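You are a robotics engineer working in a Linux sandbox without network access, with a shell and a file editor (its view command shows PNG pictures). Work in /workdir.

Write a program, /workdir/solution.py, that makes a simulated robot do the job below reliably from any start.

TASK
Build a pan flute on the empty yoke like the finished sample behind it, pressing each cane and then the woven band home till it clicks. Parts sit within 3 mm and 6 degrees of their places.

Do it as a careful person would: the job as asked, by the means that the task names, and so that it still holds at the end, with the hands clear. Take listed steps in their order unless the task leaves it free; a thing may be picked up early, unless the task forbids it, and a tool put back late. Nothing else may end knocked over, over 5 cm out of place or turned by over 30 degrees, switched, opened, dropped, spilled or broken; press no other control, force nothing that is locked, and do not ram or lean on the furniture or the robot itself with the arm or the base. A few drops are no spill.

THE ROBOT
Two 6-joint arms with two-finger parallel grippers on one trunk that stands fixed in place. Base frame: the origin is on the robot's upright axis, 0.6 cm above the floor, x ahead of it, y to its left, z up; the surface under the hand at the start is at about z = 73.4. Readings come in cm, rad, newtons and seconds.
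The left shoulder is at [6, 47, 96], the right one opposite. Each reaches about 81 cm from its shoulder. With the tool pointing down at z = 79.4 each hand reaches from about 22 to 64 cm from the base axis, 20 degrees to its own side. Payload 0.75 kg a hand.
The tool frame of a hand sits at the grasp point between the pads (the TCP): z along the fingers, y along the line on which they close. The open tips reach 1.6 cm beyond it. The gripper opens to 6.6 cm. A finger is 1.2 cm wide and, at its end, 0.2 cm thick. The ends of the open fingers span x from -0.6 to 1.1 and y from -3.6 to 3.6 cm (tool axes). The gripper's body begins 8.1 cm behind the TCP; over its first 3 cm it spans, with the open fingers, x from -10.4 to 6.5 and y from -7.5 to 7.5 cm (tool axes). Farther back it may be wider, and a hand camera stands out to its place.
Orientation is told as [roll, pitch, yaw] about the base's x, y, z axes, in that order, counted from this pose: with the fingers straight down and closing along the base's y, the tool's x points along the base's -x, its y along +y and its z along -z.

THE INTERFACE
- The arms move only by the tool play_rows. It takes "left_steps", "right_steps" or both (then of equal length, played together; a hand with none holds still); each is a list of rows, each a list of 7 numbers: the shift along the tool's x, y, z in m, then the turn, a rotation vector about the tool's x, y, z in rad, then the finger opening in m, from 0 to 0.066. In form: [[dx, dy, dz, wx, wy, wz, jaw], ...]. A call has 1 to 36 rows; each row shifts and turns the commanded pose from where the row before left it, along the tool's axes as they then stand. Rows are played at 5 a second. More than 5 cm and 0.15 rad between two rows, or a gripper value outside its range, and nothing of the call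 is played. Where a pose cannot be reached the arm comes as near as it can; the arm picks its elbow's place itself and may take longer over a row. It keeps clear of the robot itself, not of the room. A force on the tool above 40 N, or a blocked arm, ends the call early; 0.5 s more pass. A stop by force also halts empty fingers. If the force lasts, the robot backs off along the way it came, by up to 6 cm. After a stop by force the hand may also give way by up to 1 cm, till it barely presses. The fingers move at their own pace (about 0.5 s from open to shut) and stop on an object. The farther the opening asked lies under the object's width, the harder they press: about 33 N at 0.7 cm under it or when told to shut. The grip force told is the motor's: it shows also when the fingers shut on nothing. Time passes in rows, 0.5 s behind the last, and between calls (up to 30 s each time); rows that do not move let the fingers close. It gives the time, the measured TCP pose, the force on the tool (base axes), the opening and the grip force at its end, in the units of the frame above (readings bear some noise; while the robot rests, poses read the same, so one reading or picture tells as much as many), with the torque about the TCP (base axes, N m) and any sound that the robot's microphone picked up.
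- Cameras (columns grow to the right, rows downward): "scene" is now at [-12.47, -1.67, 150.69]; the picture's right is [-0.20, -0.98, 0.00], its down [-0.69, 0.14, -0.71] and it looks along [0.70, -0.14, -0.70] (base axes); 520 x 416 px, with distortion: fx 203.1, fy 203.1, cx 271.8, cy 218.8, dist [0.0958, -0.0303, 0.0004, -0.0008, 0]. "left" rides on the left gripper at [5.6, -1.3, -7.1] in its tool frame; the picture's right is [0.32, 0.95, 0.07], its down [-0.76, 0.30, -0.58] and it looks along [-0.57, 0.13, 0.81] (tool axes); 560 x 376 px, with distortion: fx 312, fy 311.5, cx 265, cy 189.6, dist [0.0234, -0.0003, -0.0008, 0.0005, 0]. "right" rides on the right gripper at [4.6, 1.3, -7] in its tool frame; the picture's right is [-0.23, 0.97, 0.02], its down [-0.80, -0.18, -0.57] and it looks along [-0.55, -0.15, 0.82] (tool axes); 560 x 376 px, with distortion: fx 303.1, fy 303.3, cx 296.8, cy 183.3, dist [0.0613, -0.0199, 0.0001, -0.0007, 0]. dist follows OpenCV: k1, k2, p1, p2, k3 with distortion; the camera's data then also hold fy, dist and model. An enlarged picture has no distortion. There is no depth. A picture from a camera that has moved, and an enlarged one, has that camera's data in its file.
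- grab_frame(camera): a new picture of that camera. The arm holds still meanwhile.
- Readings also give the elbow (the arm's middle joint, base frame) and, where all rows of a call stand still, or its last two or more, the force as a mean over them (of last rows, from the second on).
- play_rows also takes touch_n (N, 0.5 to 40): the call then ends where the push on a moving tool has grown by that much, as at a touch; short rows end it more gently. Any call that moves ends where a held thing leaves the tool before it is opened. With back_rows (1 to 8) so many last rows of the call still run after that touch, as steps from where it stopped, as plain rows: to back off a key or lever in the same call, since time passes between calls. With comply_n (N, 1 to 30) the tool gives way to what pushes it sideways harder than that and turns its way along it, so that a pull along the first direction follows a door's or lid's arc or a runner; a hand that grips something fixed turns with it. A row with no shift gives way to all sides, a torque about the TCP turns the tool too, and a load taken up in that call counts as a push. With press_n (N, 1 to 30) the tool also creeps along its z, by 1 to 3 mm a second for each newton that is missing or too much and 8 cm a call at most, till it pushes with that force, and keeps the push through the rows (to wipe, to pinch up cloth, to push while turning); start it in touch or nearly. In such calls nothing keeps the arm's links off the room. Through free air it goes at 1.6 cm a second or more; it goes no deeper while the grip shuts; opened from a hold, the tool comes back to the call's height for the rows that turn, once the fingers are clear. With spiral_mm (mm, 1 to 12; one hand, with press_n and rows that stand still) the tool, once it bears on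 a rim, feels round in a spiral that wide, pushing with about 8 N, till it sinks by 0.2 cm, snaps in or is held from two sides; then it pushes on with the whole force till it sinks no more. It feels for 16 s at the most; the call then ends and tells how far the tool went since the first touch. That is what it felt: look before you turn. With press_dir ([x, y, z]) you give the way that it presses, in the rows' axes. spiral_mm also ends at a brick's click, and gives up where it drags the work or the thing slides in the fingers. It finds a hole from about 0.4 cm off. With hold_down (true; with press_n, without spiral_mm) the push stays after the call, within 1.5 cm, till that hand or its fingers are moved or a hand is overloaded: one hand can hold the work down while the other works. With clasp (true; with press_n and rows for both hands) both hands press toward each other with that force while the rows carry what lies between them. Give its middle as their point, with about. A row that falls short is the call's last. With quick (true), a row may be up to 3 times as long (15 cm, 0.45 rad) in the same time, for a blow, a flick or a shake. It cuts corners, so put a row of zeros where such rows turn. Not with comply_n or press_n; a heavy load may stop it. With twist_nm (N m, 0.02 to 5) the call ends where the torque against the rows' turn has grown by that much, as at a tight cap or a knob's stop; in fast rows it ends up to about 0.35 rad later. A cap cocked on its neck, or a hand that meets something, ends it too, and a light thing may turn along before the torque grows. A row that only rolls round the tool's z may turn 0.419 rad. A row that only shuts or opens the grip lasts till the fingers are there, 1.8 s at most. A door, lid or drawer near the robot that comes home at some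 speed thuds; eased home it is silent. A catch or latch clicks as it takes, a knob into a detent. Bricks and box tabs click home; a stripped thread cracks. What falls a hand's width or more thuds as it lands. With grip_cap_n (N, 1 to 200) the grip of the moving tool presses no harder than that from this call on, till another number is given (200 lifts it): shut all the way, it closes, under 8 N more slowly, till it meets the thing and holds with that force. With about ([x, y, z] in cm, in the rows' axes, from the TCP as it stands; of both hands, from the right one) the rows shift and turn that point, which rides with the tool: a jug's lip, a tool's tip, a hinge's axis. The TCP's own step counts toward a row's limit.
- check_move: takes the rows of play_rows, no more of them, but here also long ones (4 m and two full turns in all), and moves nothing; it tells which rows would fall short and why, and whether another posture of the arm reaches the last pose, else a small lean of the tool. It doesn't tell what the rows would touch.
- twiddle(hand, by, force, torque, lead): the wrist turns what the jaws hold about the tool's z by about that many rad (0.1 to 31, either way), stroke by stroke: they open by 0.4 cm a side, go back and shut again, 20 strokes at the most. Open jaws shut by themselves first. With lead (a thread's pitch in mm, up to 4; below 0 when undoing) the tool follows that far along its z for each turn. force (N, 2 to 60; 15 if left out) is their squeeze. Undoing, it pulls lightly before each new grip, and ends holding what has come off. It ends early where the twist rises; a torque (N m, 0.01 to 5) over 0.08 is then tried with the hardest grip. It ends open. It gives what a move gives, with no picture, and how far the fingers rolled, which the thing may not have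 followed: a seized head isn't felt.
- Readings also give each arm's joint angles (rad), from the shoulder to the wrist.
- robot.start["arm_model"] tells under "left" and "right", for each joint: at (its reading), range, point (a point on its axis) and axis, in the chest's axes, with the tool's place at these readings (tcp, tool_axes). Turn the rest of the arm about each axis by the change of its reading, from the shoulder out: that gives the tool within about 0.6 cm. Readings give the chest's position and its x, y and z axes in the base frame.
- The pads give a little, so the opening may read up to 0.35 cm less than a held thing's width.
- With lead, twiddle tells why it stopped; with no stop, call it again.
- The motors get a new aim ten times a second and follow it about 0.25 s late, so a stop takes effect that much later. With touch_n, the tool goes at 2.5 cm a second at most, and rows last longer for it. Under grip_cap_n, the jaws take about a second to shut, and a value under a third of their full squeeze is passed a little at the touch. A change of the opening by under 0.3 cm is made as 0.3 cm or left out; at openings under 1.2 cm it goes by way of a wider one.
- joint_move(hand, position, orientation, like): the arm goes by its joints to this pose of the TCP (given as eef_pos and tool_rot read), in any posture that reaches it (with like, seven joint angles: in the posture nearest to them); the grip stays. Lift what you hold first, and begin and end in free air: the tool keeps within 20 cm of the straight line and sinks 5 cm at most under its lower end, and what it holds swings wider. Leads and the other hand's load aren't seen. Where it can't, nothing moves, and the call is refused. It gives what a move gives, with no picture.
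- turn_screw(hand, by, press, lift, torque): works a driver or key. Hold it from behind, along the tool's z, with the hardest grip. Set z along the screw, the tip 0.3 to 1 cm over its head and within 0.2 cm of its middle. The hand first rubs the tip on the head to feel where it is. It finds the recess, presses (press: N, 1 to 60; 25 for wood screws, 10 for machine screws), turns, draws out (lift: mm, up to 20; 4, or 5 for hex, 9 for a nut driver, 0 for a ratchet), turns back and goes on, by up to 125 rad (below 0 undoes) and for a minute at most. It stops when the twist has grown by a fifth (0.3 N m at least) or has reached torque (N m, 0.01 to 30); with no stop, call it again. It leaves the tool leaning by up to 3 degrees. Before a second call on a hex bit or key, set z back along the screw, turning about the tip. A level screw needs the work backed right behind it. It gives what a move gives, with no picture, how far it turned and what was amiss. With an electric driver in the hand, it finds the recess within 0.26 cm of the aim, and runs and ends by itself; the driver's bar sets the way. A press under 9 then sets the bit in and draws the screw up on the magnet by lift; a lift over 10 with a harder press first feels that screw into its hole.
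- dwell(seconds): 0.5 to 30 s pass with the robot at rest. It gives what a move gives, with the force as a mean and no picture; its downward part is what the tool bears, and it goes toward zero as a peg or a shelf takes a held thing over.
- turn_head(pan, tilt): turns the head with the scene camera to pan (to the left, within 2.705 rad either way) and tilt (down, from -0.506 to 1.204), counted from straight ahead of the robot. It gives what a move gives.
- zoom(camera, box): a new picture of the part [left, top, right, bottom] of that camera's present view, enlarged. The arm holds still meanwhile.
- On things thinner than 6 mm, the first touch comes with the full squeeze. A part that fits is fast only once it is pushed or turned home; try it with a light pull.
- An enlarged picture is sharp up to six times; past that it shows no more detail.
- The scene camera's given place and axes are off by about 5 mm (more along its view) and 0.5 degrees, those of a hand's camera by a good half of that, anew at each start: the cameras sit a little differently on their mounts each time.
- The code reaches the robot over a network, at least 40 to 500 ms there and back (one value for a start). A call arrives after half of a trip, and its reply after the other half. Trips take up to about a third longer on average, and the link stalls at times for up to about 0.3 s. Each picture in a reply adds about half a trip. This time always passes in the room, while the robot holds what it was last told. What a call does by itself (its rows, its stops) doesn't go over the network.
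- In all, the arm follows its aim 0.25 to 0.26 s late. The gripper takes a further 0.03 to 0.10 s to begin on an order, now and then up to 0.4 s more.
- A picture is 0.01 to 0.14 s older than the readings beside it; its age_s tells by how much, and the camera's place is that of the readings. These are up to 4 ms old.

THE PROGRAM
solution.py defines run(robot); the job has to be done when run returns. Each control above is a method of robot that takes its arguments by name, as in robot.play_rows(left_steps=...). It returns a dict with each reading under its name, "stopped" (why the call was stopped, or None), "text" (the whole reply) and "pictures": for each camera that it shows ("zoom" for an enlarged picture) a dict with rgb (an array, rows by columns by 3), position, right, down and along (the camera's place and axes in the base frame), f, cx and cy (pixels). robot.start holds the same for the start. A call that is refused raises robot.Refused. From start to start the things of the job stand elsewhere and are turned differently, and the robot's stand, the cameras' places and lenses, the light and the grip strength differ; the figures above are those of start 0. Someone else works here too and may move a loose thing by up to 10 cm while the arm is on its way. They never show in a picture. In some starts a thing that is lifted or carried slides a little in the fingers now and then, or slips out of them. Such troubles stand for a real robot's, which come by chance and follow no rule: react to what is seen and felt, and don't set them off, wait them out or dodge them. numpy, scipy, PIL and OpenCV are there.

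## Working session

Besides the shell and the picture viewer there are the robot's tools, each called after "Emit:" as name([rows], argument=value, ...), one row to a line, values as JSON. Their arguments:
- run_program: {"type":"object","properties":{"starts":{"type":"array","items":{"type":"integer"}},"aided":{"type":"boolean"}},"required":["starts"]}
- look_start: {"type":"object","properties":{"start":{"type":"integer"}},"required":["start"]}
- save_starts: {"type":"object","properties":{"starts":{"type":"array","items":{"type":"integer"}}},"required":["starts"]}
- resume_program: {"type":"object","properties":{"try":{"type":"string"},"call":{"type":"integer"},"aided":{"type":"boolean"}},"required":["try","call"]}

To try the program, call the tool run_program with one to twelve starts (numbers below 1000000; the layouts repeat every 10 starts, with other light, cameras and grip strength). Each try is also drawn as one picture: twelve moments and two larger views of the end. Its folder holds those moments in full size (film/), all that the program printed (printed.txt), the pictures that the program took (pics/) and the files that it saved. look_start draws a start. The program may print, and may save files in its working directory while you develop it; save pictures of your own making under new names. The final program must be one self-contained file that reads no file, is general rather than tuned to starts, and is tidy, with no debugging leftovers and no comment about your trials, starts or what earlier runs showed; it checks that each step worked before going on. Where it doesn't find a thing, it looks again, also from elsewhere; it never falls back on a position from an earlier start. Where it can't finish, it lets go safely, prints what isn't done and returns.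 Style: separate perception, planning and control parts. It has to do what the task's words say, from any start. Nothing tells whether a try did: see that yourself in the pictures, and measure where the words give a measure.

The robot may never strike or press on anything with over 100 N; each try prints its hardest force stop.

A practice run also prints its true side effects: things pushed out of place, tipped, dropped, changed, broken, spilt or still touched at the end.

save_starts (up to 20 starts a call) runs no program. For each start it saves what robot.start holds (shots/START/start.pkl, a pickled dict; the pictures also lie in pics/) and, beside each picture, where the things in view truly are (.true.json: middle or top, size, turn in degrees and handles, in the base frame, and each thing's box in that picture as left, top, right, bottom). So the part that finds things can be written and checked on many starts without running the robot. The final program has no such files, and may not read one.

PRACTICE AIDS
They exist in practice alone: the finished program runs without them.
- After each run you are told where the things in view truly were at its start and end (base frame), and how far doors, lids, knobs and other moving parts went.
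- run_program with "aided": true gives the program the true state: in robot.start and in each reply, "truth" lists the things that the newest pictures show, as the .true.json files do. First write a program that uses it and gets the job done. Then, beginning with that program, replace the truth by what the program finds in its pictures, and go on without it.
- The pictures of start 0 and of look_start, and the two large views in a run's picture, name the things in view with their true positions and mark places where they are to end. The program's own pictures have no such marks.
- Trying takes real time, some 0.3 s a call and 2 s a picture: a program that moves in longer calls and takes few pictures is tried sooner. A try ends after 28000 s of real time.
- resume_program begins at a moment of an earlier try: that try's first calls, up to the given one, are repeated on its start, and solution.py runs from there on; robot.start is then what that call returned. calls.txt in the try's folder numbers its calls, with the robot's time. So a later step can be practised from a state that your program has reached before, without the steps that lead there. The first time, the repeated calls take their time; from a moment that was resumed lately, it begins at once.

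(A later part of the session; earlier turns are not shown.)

View /workdir/dev/m_scene.png

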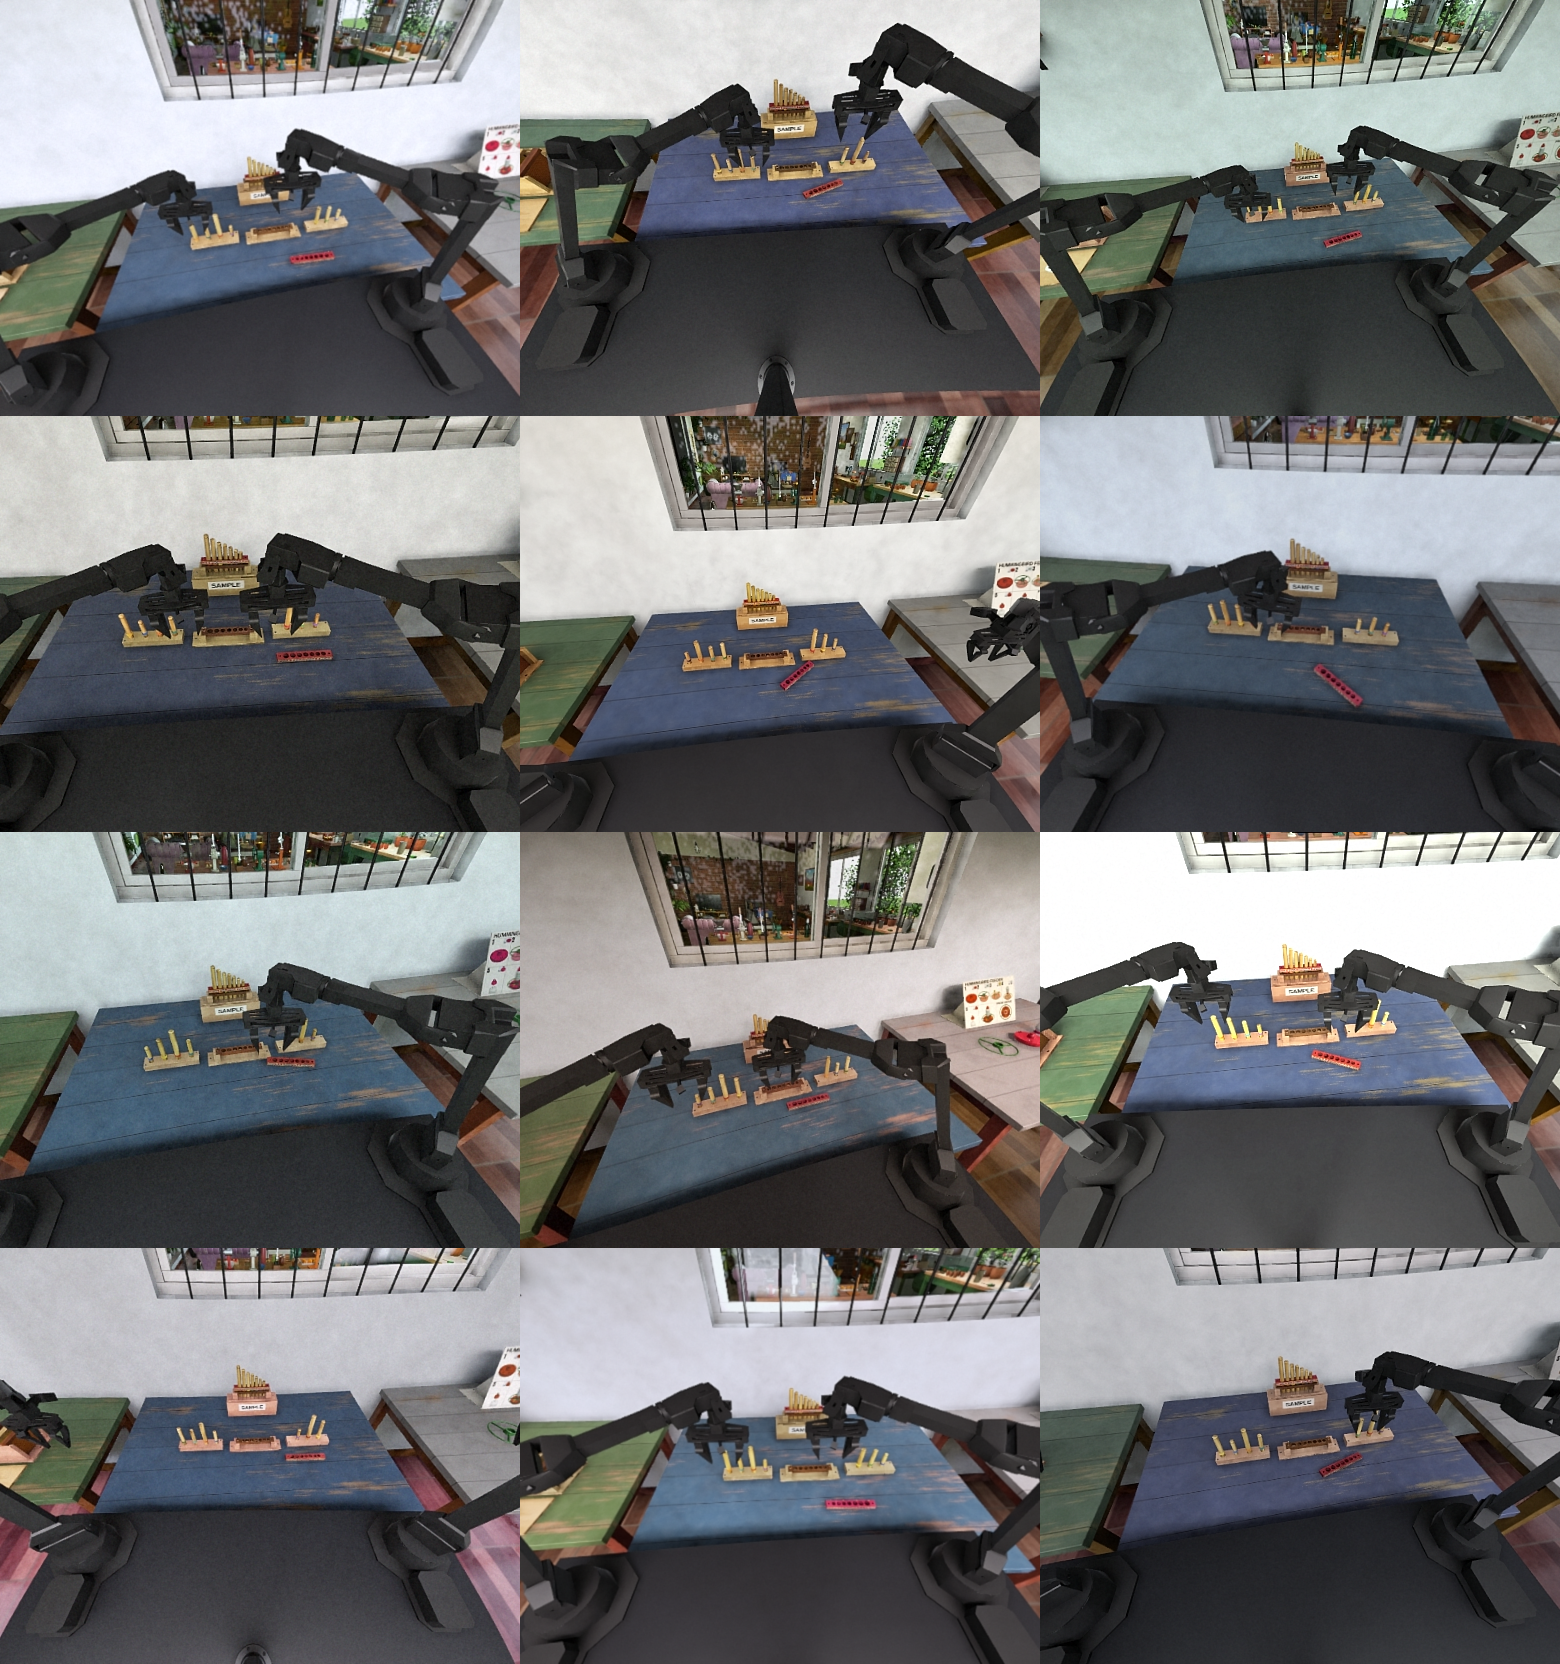

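```bash
cd /workdir; cat > solution.py <<'EOF'
import numpy as np, pickle, time
from scipy.spatial.transform import Rotation as Rot
R0=np.diag([-1.,1,-1])
def Rof(rpy): return Rot.from_euler('xyz',rpy).as_matrix()@R0
def proj(p,X):
    d=np.array(X)-p['position']; z=d@p['along']
    x,y=d@p['right']/z,d@p['down']/z
    k=p.get('dist',np.zeros(5)); r=x*x+y*y; s=1+k[0]*r+k[1]*r*r
    return p['cx']+p['f']*x*s,p['cy']+p.get('fy',p['f'])*y*s
def run(robot):
    s=robot.start
    print(s.keys()); print(s.get('truth'))
    r=robot.joint_move(hand='left',position=[35,50,105],orientation=[0,0,0]); print(r['text'])
    r=robot.joint_move(hand='right',position=[35,-65,105],orientation=[0,0,0]); print(r['text'])
    r=robot.grab_frame(camera='scene'); print(r['text'], r.keys())
    p=r['pictures']['scene']
    out=[]
    for X,w in [([51.2,-15,78],40),([52.4,12,80],40),([52,-42,80],40),([34.4,-28.9,74],40),([78,-15,88],40),([78,-15,90],22),([51.2,-15,78],25)]:
        u,v=proj(p,X)
        z=robot.zoom(camera='scene',box=[int(u-w),int(v-w*.8),int(u+w),int(v+w*.8)])
        print(z['text']); q=z['pictures']['zoom']; print({k:(v if k!='rgb' else v.shape) for k,v in q.items()})
    r=robot.play_rows(left_steps=[[0,0,0.01,0,0,0,0.066]]*2); print(r['text'], r.keys(), r['pictures'].keys() if r.get('pictures') else None, r.get('truth'))
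    r=robot.joint_move(hand='right',position=[48,-15,90],orientation=[0,0,0]); print(r['text'])
    r=robot.grab_frame(camera='right'); print(r['text'])
    z=robot.zoom(camera='right',box=[100,0,460,240]);q=z['pictures']['zoom']; print({k:(v if k!='rgb' else v.shape) for k,v in q.items()})
    r=robot.joint_move(hand='right',position=[62,-15,95],orientation=[0,-0.7,0]); print(r['text'])
    r=robot.grab_frame(camera='right'); print(r['text'])
    r=robot.joint_move(hand='right',position=[33,-29,85],orientation=[0,0,0]); print(r['text'])
    r=robot.grab_frame(camera='right'); print(r['text'])
    print(robot.check_move(right_steps=[[0,0,-0.1,0,0,0,0.066],[0,0,0,0,0,1.57,0.066],[0,0,0,0,0,1.57,0.066],[0,0,0,0,0,1.57,0.066]]))
EOF
```

```text
(no output)
```

Emit:
run_program(starts=[0], aided=true)

```text
start 0: the program ran to its end; ended at 16 s after 19 calls; force stops 0; side effects: none; picture: runs/002_start0/film.png
truly, at the start (base frame, cm): red-banded cane middle [52.4, 9.4, 82.2], turned -91.0 degrees; orange-banded cane middle [52.5, 19.8, 81.3], turned -91.0 degrees; yellow-banded cane middle [52.0, -36.8, 80.5], turned -91.0 degrees; green-banded cane middle [51.9, -42.0, 80.1], turned -91.0 degrees; teal-banded cane middle [52.5, 14.6, 79.4], turned -91.0 degrees; blue-banded cane middle [51.9, -47.2, 78.8], turned -91.0 degrees; purple-banded cane middle [52.4, 4.2, 78.3], turned -91.0 degrees; woven band middle [34.4, -28.9, 74.2], turned 87.0 degrees; flute yoke middle [51.2, -15.0, 78.1], turned -91.0 degrees
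truly, at the end (base frame, cm): red-banded cane middle [52.4, 9.4, 82.2], turned -91.0 degrees; orange-banded cane middle [52.5, 19.8, 81.3], turned -91.0 degrees; yellow-banded cane middle [52.0, -36.8, 80.5], turned -91.0 degrees; green-banded cane middle [51.9, -42.0, 80.1], turned -91.0 degrees; teal-banded cane middle [52.5, 14.6, 79.4], turned -91.0 degrees; blue-banded cane middle [51.9, -47.2, 78.8], turned -91.0 degrees; purple-banded cane middle [52.4, 4.2, 78.3], turned -91.0 degrees; woven band middle [34.4, -28.9, 74.2], turned 87.0 degrees; flute yoke middle [51.2, -15.0, 78.1], turned -91.0 degrees
ition: [-0.0, -0.0, 95.99]
chest axes: [[1.0, 0.0, 0.0], [0.0, 1.0, 0.0], [0.0, 0.0, 1.0]]
head pan, tilt: [-0.201, 0.78]
taken
clock: 15.5
left_eef_pos: [34.99, 49.91, 102.57]
left_tool_rot: [0.0, 0.017, 0.002]
left_force: [3.9, -0.2, 1.2]
left_moment: [0.07, 0.12, 0.06]
left_grip_width: 6.59
left_gripper_force: 0.0
left_joint angles: [-0.099, -0.204, 0.0, 1.909, -0.002, 1.454, -0.098]
left_elbow: [5.8, 46.99, 126.61]
right_eef_pos: [32.77, -29.08, 84.28]
right_tool_rot: [-0.014, 0.016, 0.003]
right_force: [5.3, 4.2, -2.0]
right_moment: [-0.11, 0.01, 0.01]
right_grip_width: 6.59
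right_gripper_force: 0.1
right_joint angles: [0.592, 0.159, 0.0, 2.159, -0.005, 0.845, 0.59]
right_elbow: [14.82, -41.09, 124.69]
chest position: [-0.0, -0.0, 95.99]
chest axes: [[1.0, 0.0, 0.0], [0.0, 1.0, 0.0], [0.0, 0.0, 1.0]]
head pan, tilt: [-0.201, 0.78]
taken
{'stopped': None, 'text': 'right hand would fall short: row 3, 4 (row 3: joint 6 at its end (1 is at the shoulder); short by 0.1 cm and 0.663 rad; another posture of the arm reaches the last pose)', 'right hand would fall short': 'row 3, 4 (row 3: joint 6 at its end (1 is at the shoulder); short by 0.1 cm and 0.663 rad; another posture of the arm reaches the last pose)', 'truth': [{'name': 'red-banded cane', 'centre': [52.4, 9.4, 82.2], 'size': [2.3, 2.3, 16.5], 'yaw': -91.0, 'tilt': 0, 'foot_top_z': [73.9, 90.4]}, {'name': 'orange-banded cane', 'centre': [52.5, 19.8, 81.3], 'size': [2.2, 2.2, 14.7], 'yaw': -91.0, 'tilt': 0, 'foot_top_z': [73.9, 88.6]}, {'name': 'yellow-banded cane', 'centre': [52.0, -36.8, 80.5], 'size': [2.1, 2.1, 13.1], 'yaw': -91.0, 'tilt': 0, 'foot_top_z': [73.9, 87.0]}, {'name': 'green-banded cane', 'centre': [51.9, -42.0, 80.1], 'size': [2.0, 2.0, 12.3], 'yaw': -91.0, 'tilt': 0, 'foot_top_z': [73.9, 86.2]}, {'name': 'teal-banded cane', 'centre': [52.5, 14.6, 79.4], 'size': [1.9, 1.9, 11.0], 'yaw': -91.0, 'tilt': 0, 'foot_top_z': [73.9, 84.9]}, {'name': 'blue-banded cane', 'centre': [51.9, -47.2, 78.8], 'size': [1.9, 1.9, 9.8], 'yaw': -91.0, 'tilt': 0, 'foot_top_z': [73.9, 83.7]}, {'name': 'purple-banded cane', 'centre': [52.4, 4.2, 78.3], 'size': [1.8, 1.8, 8.7], 'yaw': -91.0, 'tilt': 0, 'foot_top_z': [73.9, 82.6]}, {'name': 'woven band', 'centre': [34.4, -28.9, 74.2], 'size': [19.0, 3.0, 1.6], 'yaw': 87.0, 'tilt': 0, 'foot_top_z': [73.4, 75.0]}, {'name': 'flute yoke', 'centre': [51.2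, -15.0, 78.1], 'size': [19.0, 3.0, 3.2], 'yaw': -91.0, 'tilt': 0, 'foot_top_z': [76.5, 79.7]}], 'pictures': {}}
```

```bash
cd /workdir; ls runs/002_start0 runs/002_start0/*/; cat runs/002_start0/calls.txt; grep -v -E "^(left_|right_|chest|head|clock)" runs/002_start0/printed.txt | cut -c1-600; grep -E "right_eef|right_tool" runs/002_start0/printed.txt | uniq | tail -20
```

```text
runs/002_start0:
calls.txt
film
film.png
pics
printed.txt
solution.py

runs/002_start0/film/:
00_0s.png
01_0s.png
02_5s.png
03_5s.png
04_5s.png
05_11s.png
06_11s.png
07_16s.png
08_16s.png
09_16s.png
10_16s.png
11_16s.png

runs/002_start0/pics/:
000_left.json
000_left.png
000_right.json
000_right.png
000_scene.json
000_scene.png
003_scene.json
003_scene.png
004_zoom.json
004_zoom.png
005_zoom.json
005_zoom.png
006_zoom.json
006_zoom.png
007_zoom.json
007_zoom.png
008_zoom.json
008_zoom.png
009_zoom.json
009_zoom.png
010_zoom.json
010_zoom.png
014_right.json
014_right.png
015_zoom.json
015_zoom.png
017_right.json
017_right.png
019_right.json
019_right.png
1 1.8 s joint_move
2 4.4 s joint_move
3 4.6 s grab_frame
4 5.0 s zoom
5 5.3 s zoom
6 5.7 s zoom
7 6.0 s zoom
8 6.3 s zoom
9 6.7 s zoom
10 7.0 s zoom
11 8.3 s play_rows
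12 10.6 s joint_move
13 10.8 s grab_frame
14 11.2 s zoom
15 12.9 s joint_move
16 13.2 s grab_frame
17 15.5 s joint_move
18 15.7 s grab_frame
19 16.1 s check_move
dict_keys(['stopped', 'text', 'clock', 'left_eef_pos', 'left_tool_rot', 'left_force', 'left_moment', 'left_grip_width', 'left_gripper_force', 'left_joint angles', 'left_elbow', 'right_eef_pos', 'right_tool_rot', 'right_force', 'right_moment', 'right_grip_width', 'right_gripper_force', 'right_joint angles', 'right_elbow', 'chest position', 'chest axes', 'head pan, tilt', 'truth', 'pictures', 'arm_model'])
[{'name': 'red-banded cane', 'centre': [52.4, 9.4, 82.2], 'size': [2.3, 2.3, 16.5], 'yaw': -91.0, 'tilt': 0, 'foot_top_z': [73.9, 90.4]}, {'name': 'orange-banded cane', 'centre': [52.5, 19.8, 81.3], 'size': [2.2, 2.2, 14.7], 'yaw': -91.0, 'tilt': 0, 'foot_top_z': [73.9, 88.6]}, {'name': 'yellow-banded cane', 'centre': [52.0, -36.8, 80.5], 'size': [2.1, 2.1, 13.1], 'yaw': -91.0, 'tilt': 0, 'foot_top_z': [73.9, 87.0]}, {'name': 'green-banded cane', 'centre': [51.9, -42.0, 80.1], 'size': [2.0, 2.0, 12.3], 'yaw': -91.0, 'tilt': 0, 'foot_top_z': [73.9, 86.2]}, {'name': 'teal-banded cane', 'centre':
taken dict_keys(['stopped', 'text', 'taken', 'truth', 'pictures'])
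6.52 times; it has an f, cx and cy of its own
{'position': array([-12.47,  -1.67, 150.69]), 'right': array([-0.1986, -0.9801,  0.    ]), 'down': array([-0.6897,  0.1398, -0.7105]), 'along': array([ 0.6963, -0.1411, -0.7037]), 'f': 1324.9, 'cx': 258.3, 'cy': 129.3, 'age_s': 0.03, 'rgb': (417, 520, 3)}
6.56 times; it has an f, cx and cy of its own
{'position': array([-12.47,  -1.67, 150.69]), 'right': array([-0.1986, -0.9801,  0.    ]), 'down': array([-0.6897,  0.1398, -0.7105]), 'along': array([ 0.6963, -0.1411, -0.7037]), 'f': 1331.7, 'cx': 638.2, 'cy': 103.2, 'age_s': 0.038, 'rgb': (417, 520, 3)}
6.53 times; it has an f, cx and cy of its own
{'position': array([-12.47,  -1.67, 150.69]), 'right': array([-0.1986, -0.9801,  0.    ]), 'down': array([-0.6897,  0.1398, -0.7105]), 'along': array([ 0.6963, -0.1411, -0.7037]), 'f': 1326.6, 'cx': -88.9, 'cy': 207.2, 'age_s': 0.023, 'rgb': (417, 520, 3)}
6.58 times; it has an f, cx and cy of its own
{'position': array([-12.47,  -1.67, 150.69]), 'right': array([-0.1986, -0.9801,  0.    ]), 'down': array([-0.6897,  0.1398, -0.7105]), 'along': array([ 0.6963, -0.1411, -0.7037]), 'f': 1335.9, 'cx': 5.3, 'cy': -59.2, 'age_s': 0.041, 'rgb': (417, 520, 3)}
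6.52 times; it has an f, cx and cy of its own
{'position': array([-12.47,  -1.67, 150.69]), 'right': array([-0.1986, -0.9801,  0.    ]), 'down': array([-0.6897,  0.1398, -0.7105]), 'along': array([ 0.6963, -0.1411, -0.7037]), 'f': 1324.9, 'cx': 323.1, 'cy': 452.5, 'age_s': 0.025, 'rgb': (417, 520, 3)}
11.85 times; it has an f, cx and cy of its own
{'position': array([-12.47,  -1.67, 150.69]), 'right': array([-0.1986, -0.9801,  0.    ]), 'down': array([-0.6897,  0.1398, -0.7105]), 'along': array([ 0.6963, -0.1411, -0.7037]), 'f': 2407.1, 'cx': 375.1, 'cy': 683.4, 'age_s': 0.033, 'rgb': (417, 520, 3)}
10.41 times; it has an f, cx and cy of its own
{'position': array([-12.47,  -1.67, 150.69]), 'right': array([-0.1986, -0.9801,  0.    ]), 'down': array([-0.6897,  0.1398, -0.7105]), 'along': array([ 0.6963, -0.1411, -0.7037]), 'f': 2114.6, 'cx': 257.7, 'cy': 81.8, 'age_s': 0.041, 'rgb': (417, 520, 3)}
left joints allow a turn about the tool's z of: [2.967, -3.142]
taken
{'position': array([ 43.07, -13.83,  96.06]), 'right': array([ 0.2273,  0.9731, -0.0354]), 'down': array([ 0.8159, -0.1705,  0.5525]), 'along': array([ 0.5316, -0.1545, -0.8328]), 'f': 481.2, 'cx': 305.0, 'cy': 285.5, 'age_s': 0.024, 'rgb': (375, 560, 3)}
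taken
taken
{'stopped': None, 'text': 'right hand would fall short: row 3, 4 (row 3: joint 6 at its end (1 is at the shoulder); short by 0.1 cm and 0.663 rad; another posture of the arm reaches the last pose)', 'right hand would fall short': 'row 3, 4 (row 3: joint 6 at its end (1 is at the shoulder); short by 0.1 cm and 0.663 rad; another posture of the arm reaches the last pose)', 'truth': [{'name': 'red-banded cane', 'centre': [52.4, 9.4, 82.2], 'size': [2.3, 2.3, 16.5], 'yaw': -91.0, 'tilt': 0, 'foot_top_z': [73.9, 90.4]}, {'name': 'orange-banded cane', 'centre': [52.5, 19.8, 81.3], 'size': [2.2, 2.2,
dict_keys(['stopped', 'text', 'clock', 'left_eef_pos', 'left_tool_rot', 'left_force', 'left_moment', 'left_grip_width', 'left_gripper_force', 'left_joint angles', 'left_elbow', 'right_eef_pos', 'right_tool_rot', 'right_force', 'right_moment', 'right_grip_width', 'right_gripper_force', 'right_joint angles', 'right_elbow', 'chest position', 'chest axes', 'head pan, tilt', 'truth', 'pictures', 'arm_model'])
right_eef_pos: [31.29, -16.37, 109.13]
right_tool_rot: [-0.017, 0.016, 0.005]
right_eef_pos: [35.16, -65.02, 104.24]
right_tool_rot: [0.014, 0.025, -0.002]
right_eef_pos: [35.16, -65.0, 104.23]
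right_tool_rot: [0.014, 0.025, -0.002]
head pan, tilt: [-0.201, 0.78] dict_keys(['stopped', 'text', 'clock', 'left_eef_pos', 'left_tool_rot', 'left_force', 'left_moment', 'left_grip_width', 'left_gripper_force', 'left_joint angles', 'left_elbow', 'right_eef_pos', 'right_tool_rot', 'right_force', 'right_moment', 'right_grip_width', 'right_gripper_force', 'right_joint angles', 'right_elbow', "left joints allow a turn about the tool's z of", 'chest position', 'chest axes', 'head pan, tilt', 'truth', 'pictures']) None [{'name': 'red-banded cane', 'centre': [52.4, 9.4, 82.2], 'size': [2.3, 2.3, 16.5], 'yaw': -91.0, 'tilt': 0, 'foot_top_z': [73.9, 90.4]}, {'name': 'orange-banded cane', 'centre': [52.5, 19.8, 81.3], 'size': [2.2, 2.2, 14.7], 'yaw': -91.0, 'tilt': 0, 'foot_top_z': [73.9, 88.6]}, {'name': 'yellow-banded cane', 'centre': [52.0, -36.8, 80.5], 'size': [2.1, 2.1, 13.1], 'yaw': -91.0, 'tilt': 0, 'foot_top_z': [73.9, 87.0]}, {'name': 'green-banded cane', 'centre': [51.9, -42.0, 80.1], 'size': [2.0, 2.0, 12.3], 'yaw': -91.0, 'tilt': 0, 'foot_top_z': [73.9, 86.2]}, {'name': 'teal-banded cane', 'centre': [52.5, 14.6, 79.4], 'size': [1.9, 1.9, 11.0], 'yaw': -91.0, 'tilt': 0, 'foot_top_z': [73.9, 84.9]}, {'name': 'blue-banded cane', 'centre': [51.9, -47.2, 78.8], 'size': [1.9, 1.9, 9.8], 'yaw': -91.0, 'tilt': 0, 'foot_top_z': [73.9, 83.7]}, {'name': 'purple-banded cane', 'centre': [52.4, 4.2, 78.3], 'size': [1.8, 1.8, 8.7], 'yaw': -91.0, 'tilt': 0, 'foot_top_z': [73.9, 82.6]}, {'name': 'woven band', 'centre': [34.4, -28.9, 74.2], 'size': [19.0, 3.0, 1.6], 'yaw': 87.0, 'tilt': 0, 'foot_top_z': [73.4, 75.0]}]
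right_eef_pos: [47.45, -15.24, 89.01]
right_tool_rot: [-0.012, 0.026, 0.005]
right_eef_pos: [61.53, -15.14, 93.62]
right_tool_rot: [-0.02, -0.672, 0.011]
right_eef_pos: [32.77, -29.08, 84.28]
right_tool_rot: [-0.014, 0.016, 0.003]
```

View /workdir/runs/002_start0/film.png

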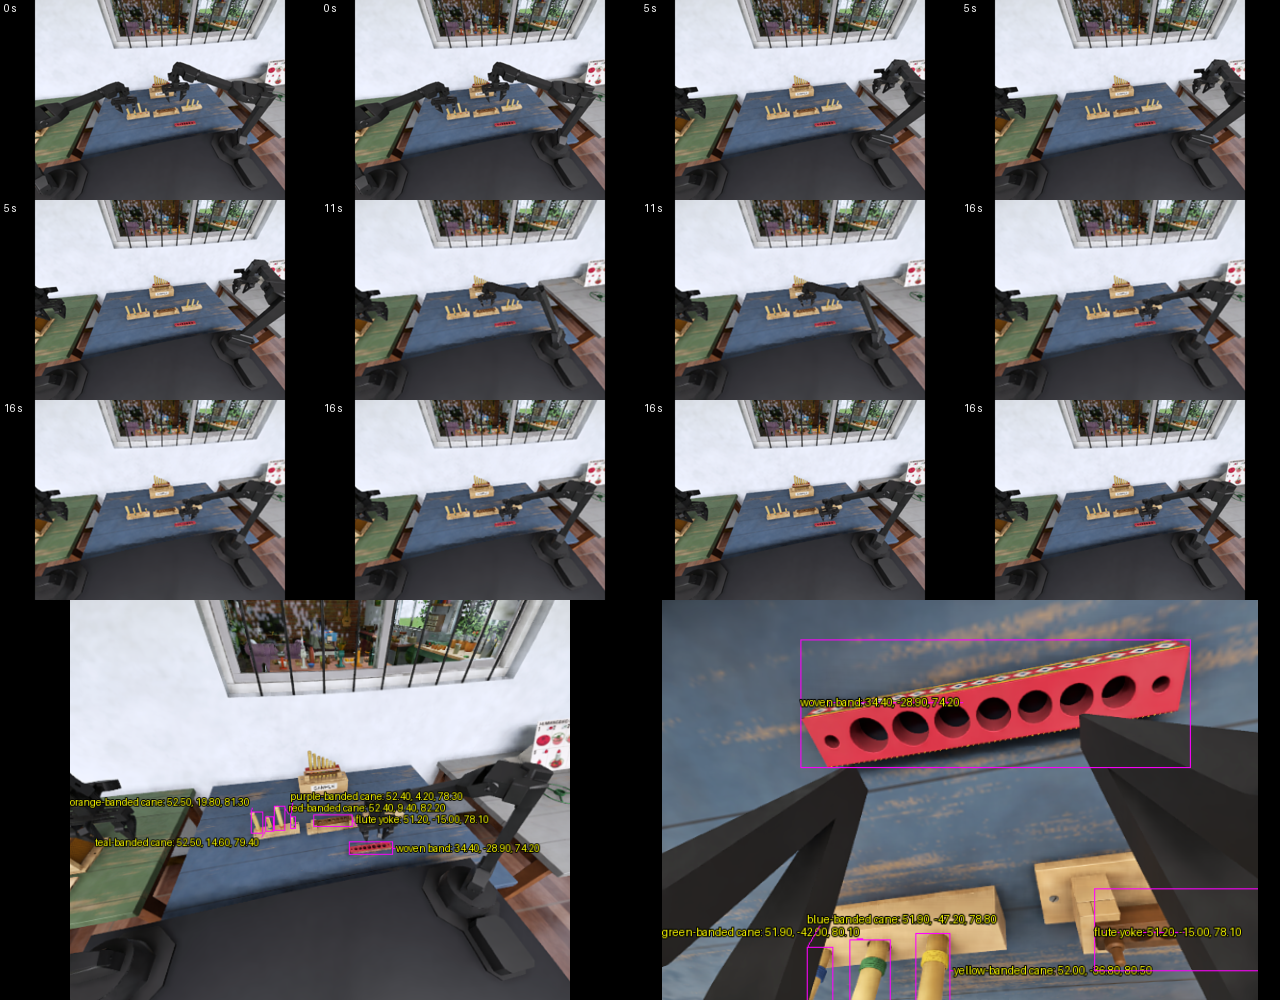

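```bash
cd /workdir; cat > dev/mont.py <<'EOF'
import sys,numpy as np
from PIL import Image, ImageDraw
def mont(ims,out,cols=3,scale=1.0,labels=None):
    ims=[Image.open(i).convert('RGB') if isinstance(i,str) else Image.fromarray(i) for i in ims]
    ims=[i.resize((int(i.width*scale),int(i.height*scale)),Image.LANCZOS) if scale!=1 else i for i in ims]
    w=max(i.width for i in ims);h=max(i.height for i in ims);rows=(len(ims)+cols-1)//cols
    M=Image.new('RGB',(w*cols,h*rows))
    for k,i in enumerate(ims):
        if labels: ImageDraw.Draw(i).text((3,3),str(labels[k]),fill=(255,255,0))
        M.paste(i,(k%cols*w,k//cols*h))
    M.save(out)
if __name__=='__main__':
    mont(sys.argv[4:],sys.argv[1],int(sys.argv[2]),float(sys.argv[3]),[a.split('/')[-1] for a in sys.argv[4:]])
EOF
python3 dev/mont.py dev/m.png 3 1 runs/002_start0/pics/0{04,05,06,07,08,09,10}_zoom.png runs/002_start0/pics/01{4,7}_right.png
```

```text
(no output)
```

View /workdir/dev/m.png

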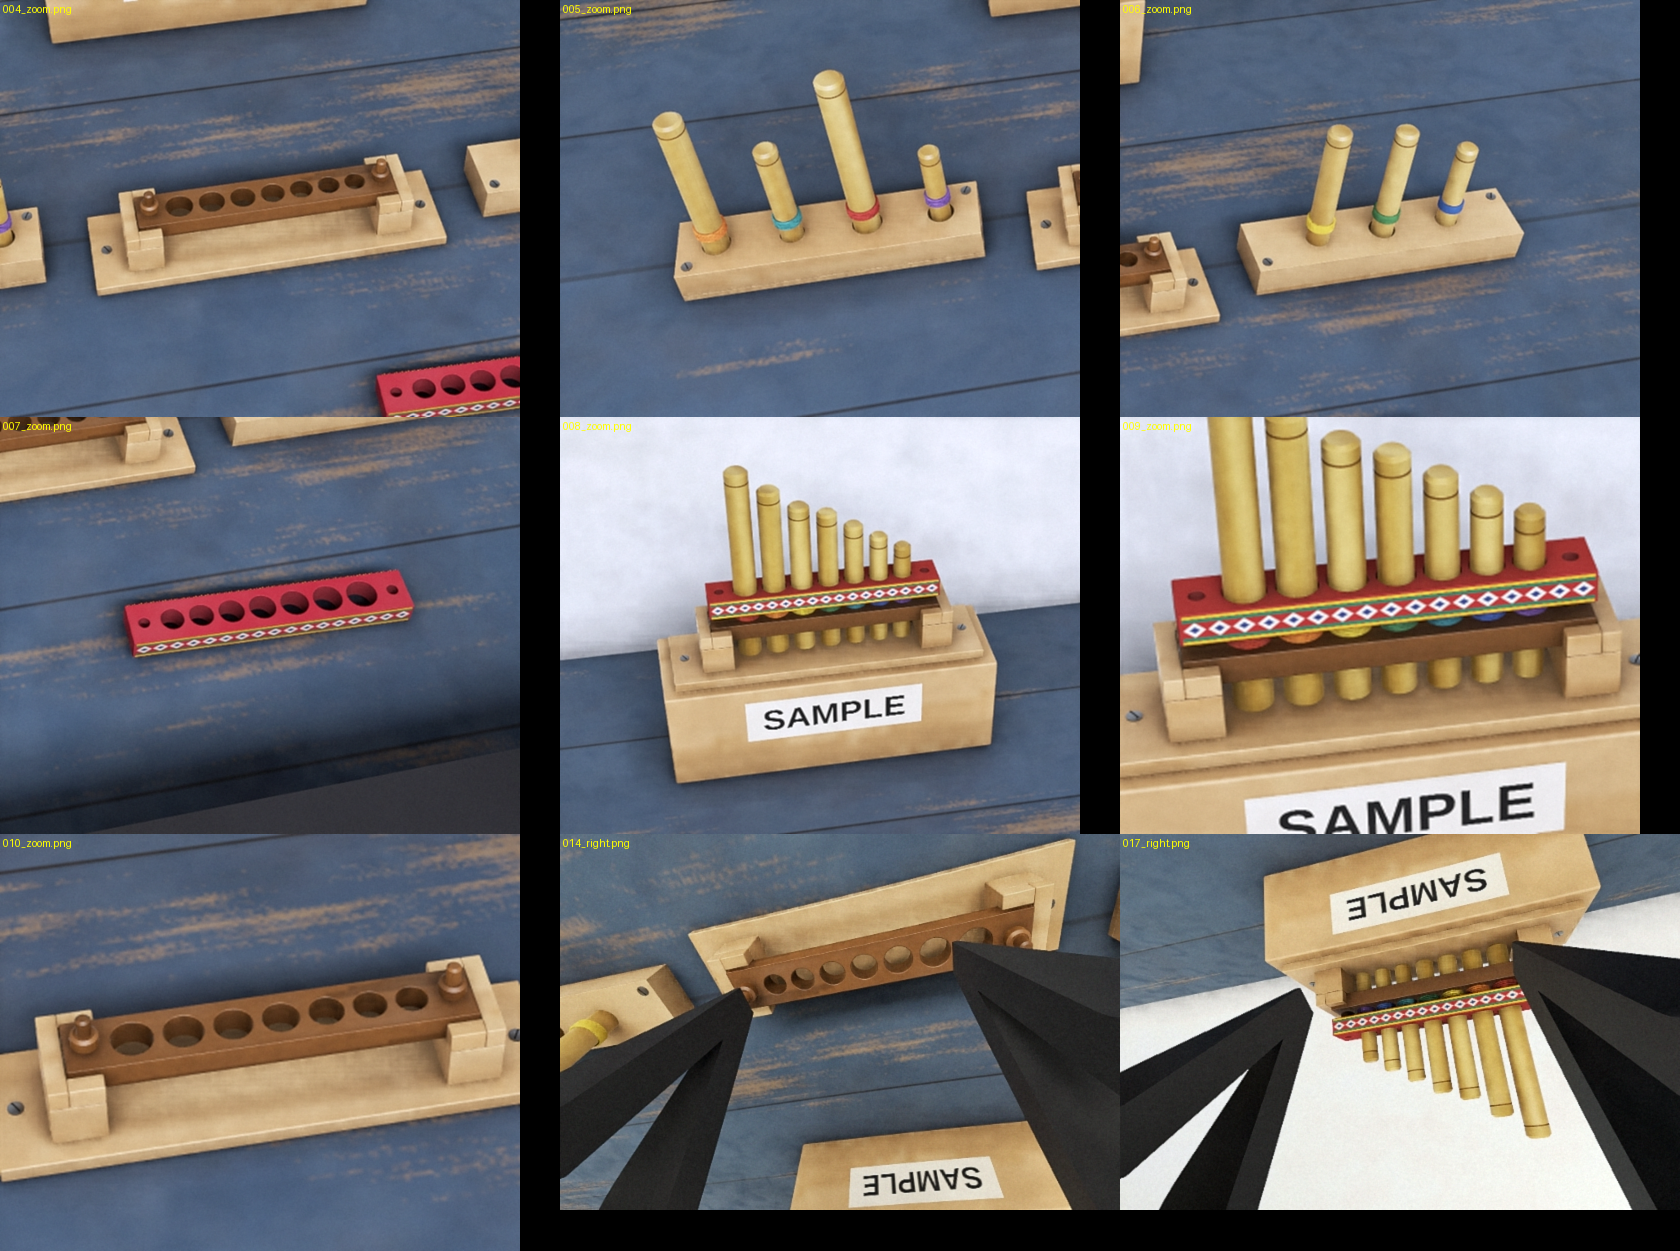

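```bash
cd /workdir; cat > dev/base.py <<'EOF'
import numpy as np, pickle, time
from scipy.spatial.transform import Rotation as Rot
np.set_printoptions(precision=3,suppress=True,linewidth=200)
R0=np.diag([-1.,1,-1])
def Rof(rpy): return Rot.from_euler('xyz',rpy).as_matrix()@R0
def rpyof(R): return Rot.from_matrix(R@R0.T).as_euler('xyz')
def proj(p,X):
    d=np.array(X)-p['position']; z=d@p['along']
    x,y=d@p['right']/z,d@p['down']/z
    k=p.get('dist',np.zeros(5)); r=x*x+y*y; s=1+k[0]*r+k[1]*r*r
    return p['cx']+p['f']*x*s,p['cy']+p.get('fy',p['f'])*y*s
class A:
    def __init__(s,robot,h):
        s.r=robot;s.h=h;s.jaw=0.066;s.upd(robot.start)
    def upd(s,r):
        h=s.h;s.last=r
        s.p=np.array(r[h+'_eef_pos']);s.R=Rof(r[h+'_tool_rot']);s.F=np.array(r[h+'_force']);s.q=np.array(r[h+'_joint angles']);s.w=r[h+'_grip_width']
        return r
    def jm(s,p,rpy): return s.upd(s.r.joint_move(hand=s.h,position=list(map(float,p)),orientation=list(map(float,rpy))))
    def rows(s,rows,**k): return s.upd(s.r.play_rows(**{s.h+'_steps':[[float(x) for x in r] for r in rows]},**k))
    def path(s,ds,**k): return s.rows([list(s.R.T@np.array(d)/100)+[0,0,0,s.jaw] for d in ds],**k)
    def go(s,p,R=None,step=3,**k):
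        R=s.R if R is None else R
        d=np.array(p)-s.p; w=Rot.from_matrix(s.R.T@R).as_rotvec()
        n=int(max(1,np.ceil(np.linalg.norm(d)/step),np.ceil(np.linalg.norm(w)/0.12)))
        rows=[list((s.R@Rot.from_rotvec(w*i/n).as_matrix()).T@d/n/100)+list(w/n)+[s.jaw] for i in range(n)]
        return s.rows(rows,**k)
    def extra(s):
        return ' | '.join(l for l in s.last['text'].split('\n') if not l.startswith(('left_','right_','chest','head','clock','left joints','right joints')))
    def show(s,t=''): print(t,s.p,rpyof(s.R),'F',s.F,'q',s.q,'w',s.w,s.last['stopped'],s.extra())
LOG=[]
def szoom(robot,X,w=40,tag=None):
    u,v=proj(robot.start['pictures']['scene'],X)
    z=robot.zoom(camera='scene',box=[int(u-w),int(v-w*.8),int(u+w),int(v+w*.8)])
    return z
def truth(r,name):
    for t in r['truth']:
        if t['name'].startswith(name): return t
EOF
cat dev/base.py - > solution.py <<'EOF'
def run(robot):
    L=A(robot,'left');R=A(robot,'right')
    L.jm([35,50,105],[0,0,0])
    for yaw in (0,-1.571):
        R.jm([45,-15,97],[0,0,yaw]);R.show()
        szoom(robot,R.p+[0,0,9],50)
    R.jm([38,-15,100],[0.8,0,-1.571]);R.show();szoom(robot,R.p-R.R[:,2]*9,55)
    R.jm([51,-15,95],[0,0,-1.571]);R.show()
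    L.jm([30,15,103],[0,-1.0,-0.95]);L.show();robot.grab_frame(camera='left')
    L.jm([35,50,105],[0,0,0])
    for ax in range(3):
        print('axis',ax)
        for sg in (1,-1):
            for i in range(8):
                d=np.zeros(3);d[ax]=0.2*sg
                R.path([d]);R.show(str(sg))
            robot.grab_frame(camera='right')
    def dither(a=1.0,n=12):
        pts=[np.zeros(3)]+[a*(1-i/n)*np.array([np.cos(i*np.pi/2),np.sin(i*np.pi/2),0.0]) for i in range(n)]+[np.zeros(3)]
        return list(np.diff(pts,axis=0))
    for d in ([0,0,0],[0,0,0],[.2,0,0],[-.2,0,0],[0,.2,0],[0,-.2,0]):
        R.path([d]+dither());R.show('dith'+str(d))
    R.upd(robot.dwell(seconds=5));R.show('dwell')
EOF
```

```text
(no output)
```

Emit:
run_program(starts=[0], aided=true)

```text
start 0: the program ran to its end; ended at 91 s after 72 calls; force stops 0; side effects: none; picture: runs/003_start0/film.png
truly, at the start (base frame, cm): red-banded cane middle [52.4, 9.4, 82.2], turned -91.0 degrees; orange-banded cane middle [52.5, 19.8, 81.3], turned -91.0 degrees; yellow-banded cane middle [52.0, -36.8, 80.5], turned -91.0 degrees; green-banded cane middle [51.9, -42.0, 80.1], turned -91.0 degrees; teal-banded cane middle [52.5, 14.6, 79.4], turned -91.0 degrees; blue-banded cane middle [51.9, -47.2, 78.8], turned -91.0 degrees; purple-banded cane middle [52.4, 4.2, 78.3], turned -91.0 degrees; woven band middle [34.4, -28.9, 74.2], turned 87.0 degrees; flute yoke middle [51.2, -15.0, 78.1], turned -91.0 degrees
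truly, at the end (base frame, cm): red-banded cane middle [52.4, 9.4, 82.2], turned -91.0 degrees; orange-banded cane middle [52.5, 19.8, 81.3], turned -91.0 degrees; yellow-banded cane middle [52.0, -36.8, 80.5], turned -91.0 degrees; green-banded cane middle [51.9, -42.0, 80.1], turned -91.0 degrees; teal-banded cane middle [52.5, 14.6, 79.4], turned -91.0 degrees; blue-banded cane middle [51.9, -47.2, 78.8], turned -91.0 degrees; purple-banded cane middle [52.4, 4.2, 78.3], turned -91.0 degrees; woven band middle [34.4, -28.9, 74.2], turned 87.0 degrees; flute yoke middle [51.2, -15.0, 78.1], turned -91.0 degrees; finished sample flute middle [80.2, -15.3, 91.6], turned -91.0 degrees
    1.648 2.194] w 6.59 None 
1 [ 50.52 -15.11  93.4 ] [-0.042 -0.031 -1.571] F [-1.3  0.7 -3.5] q [0.623 0.81  0.    0.73  0.    1.655 2.194] w 6.59 None 
1 [ 50.51 -15.12  93.54] [-0.04  -0.03  -1.571] F [ 2.8  2.4 -2.3] q [0.623 0.806 0.    0.73  0.    1.655 2.194] w 6.59 None 
1 [ 50.54 -15.11  93.95] [-0.038 -0.03  -1.571] F [-0.1 -0.1 -2.8] q [0.623 0.806 0.    0.716 0.    1.667 2.194] w 6.59 None 
1 [ 50.48 -15.11  94.05] [-0.04  -0.031 -1.571] F [-1.  -1.2 -2.5] q [0.621 0.808 0.    0.712 0.    1.674 2.194] w 6.59 None 
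-1 [ 50.52 -15.09  94.05] [-0.038 -0.03  -1.57 ] F [ 3.7  2.9 -2.5] q [0.623 0.806 0.    0.712 0.    1.67  2.194] w 6.59 None 
-1 [ 50.62 -15.03  94.05] [-0.035 -0.026 -1.571] F [3.5 3.5 0. ] q [0.623 0.806 0.    0.712 0.    1.665 2.194] w 6.59 None 
-1 [ 50.68 -14.99  94.05] [-0.03  -0.023 -1.572] F [ 6.1  4.5 -0.1] q [0.623 0.806 0.    0.712 0.    1.66  2.194] w 6.59 None 
-1 [ 50.72 -14.94  93.86] [-0.028 -0.023 -1.572] F [10.5  8.6  2.4] q [0.623 0.806 0.    0.719 0.    1.651 2.194] w 6.59 None 
-1 [ 50.75 -14.92  93.81] [-0.026 -0.021 -1.573] F [10.6  8.   2.3] q [0.623 0.806 0.    0.721 0.    1.648 2.194] w 6.59 None 
-1 [ 50.77 -14.98  93.46] [-0.028 -0.023 -1.572] F [10.9  8.2  1.5] q [0.621 0.806 0.    0.733 0.    1.637 2.192] w 6.59 None 
-1 [ 50.81 -14.96  93.31] [-0.026 -0.021 -1.572] F [8.6 7.5 1. ] q [0.621 0.806 0.    0.738 0.    1.63  2.192] w 6.59 None 
-1 [ 50.85 -14.94  93.25] [-0.025 -0.019 -1.572] F [9.3 7.2 1.8] q [0.621 0.806 0.    0.742 0.    1.625 2.192] w 6.59 None 
dith[0, 0, 0] [ 50.87 -15.18  93.49] [-0.023 -0.017 -1.571] F [5.7 3.4 1.9] q [0.618 0.794 0.    0.756 0.    1.62  2.189] w 6.59 None 
dith[0, 0, 0] [ 50.85 -15.19  93.38] [-0.024 -0.017 -1.573] F [ 0.   0.  -1.4] q [0.618 0.796 0.    0.756 0.    1.62  2.189] w 6.59 None 
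dith[0.2, 0, 0] [ 51.02 -15.21  93.28] [-0.025 -0.019 -1.571] F [3.3 2.8 0.1] q [0.616 0.803 0.    0.744 0.    1.625 2.185] w 6.59 None 
dith[-0.2, 0, 0] [ 50.83 -15.21  93.31] [-0.025 -0.019 -1.571] F [ 0.4  0.1 -0.6] q [0.618 0.796 0.    0.757 0.    1.62  2.189] w 6.59 None 
dith[0, 0.2, 0] [ 50.83 -14.99  93.3 ] [-0.026 -0.019 -1.571] F [-3.7 -1.7 -2.2] q [0.62  0.803 0.    0.744 0.    1.627 2.19 ] w 6.59 None 
dith[0, -0.2, 0] [ 50.86 -15.23  93.25] [-0.026 -0.019 -1.573] F [0.7 0.  0.1] q [0.616 0.796 0.    0.761 0.    1.618 2.187] w 6.59 None 
dwell [ 50.86 -15.23  93.25] [-0.026 -0.019 -1.573] F [ 1.6  0.7 -1. ] q [0.616 0.796 0.    0.759 0.    1.618 2.187] w 6.59 None
```

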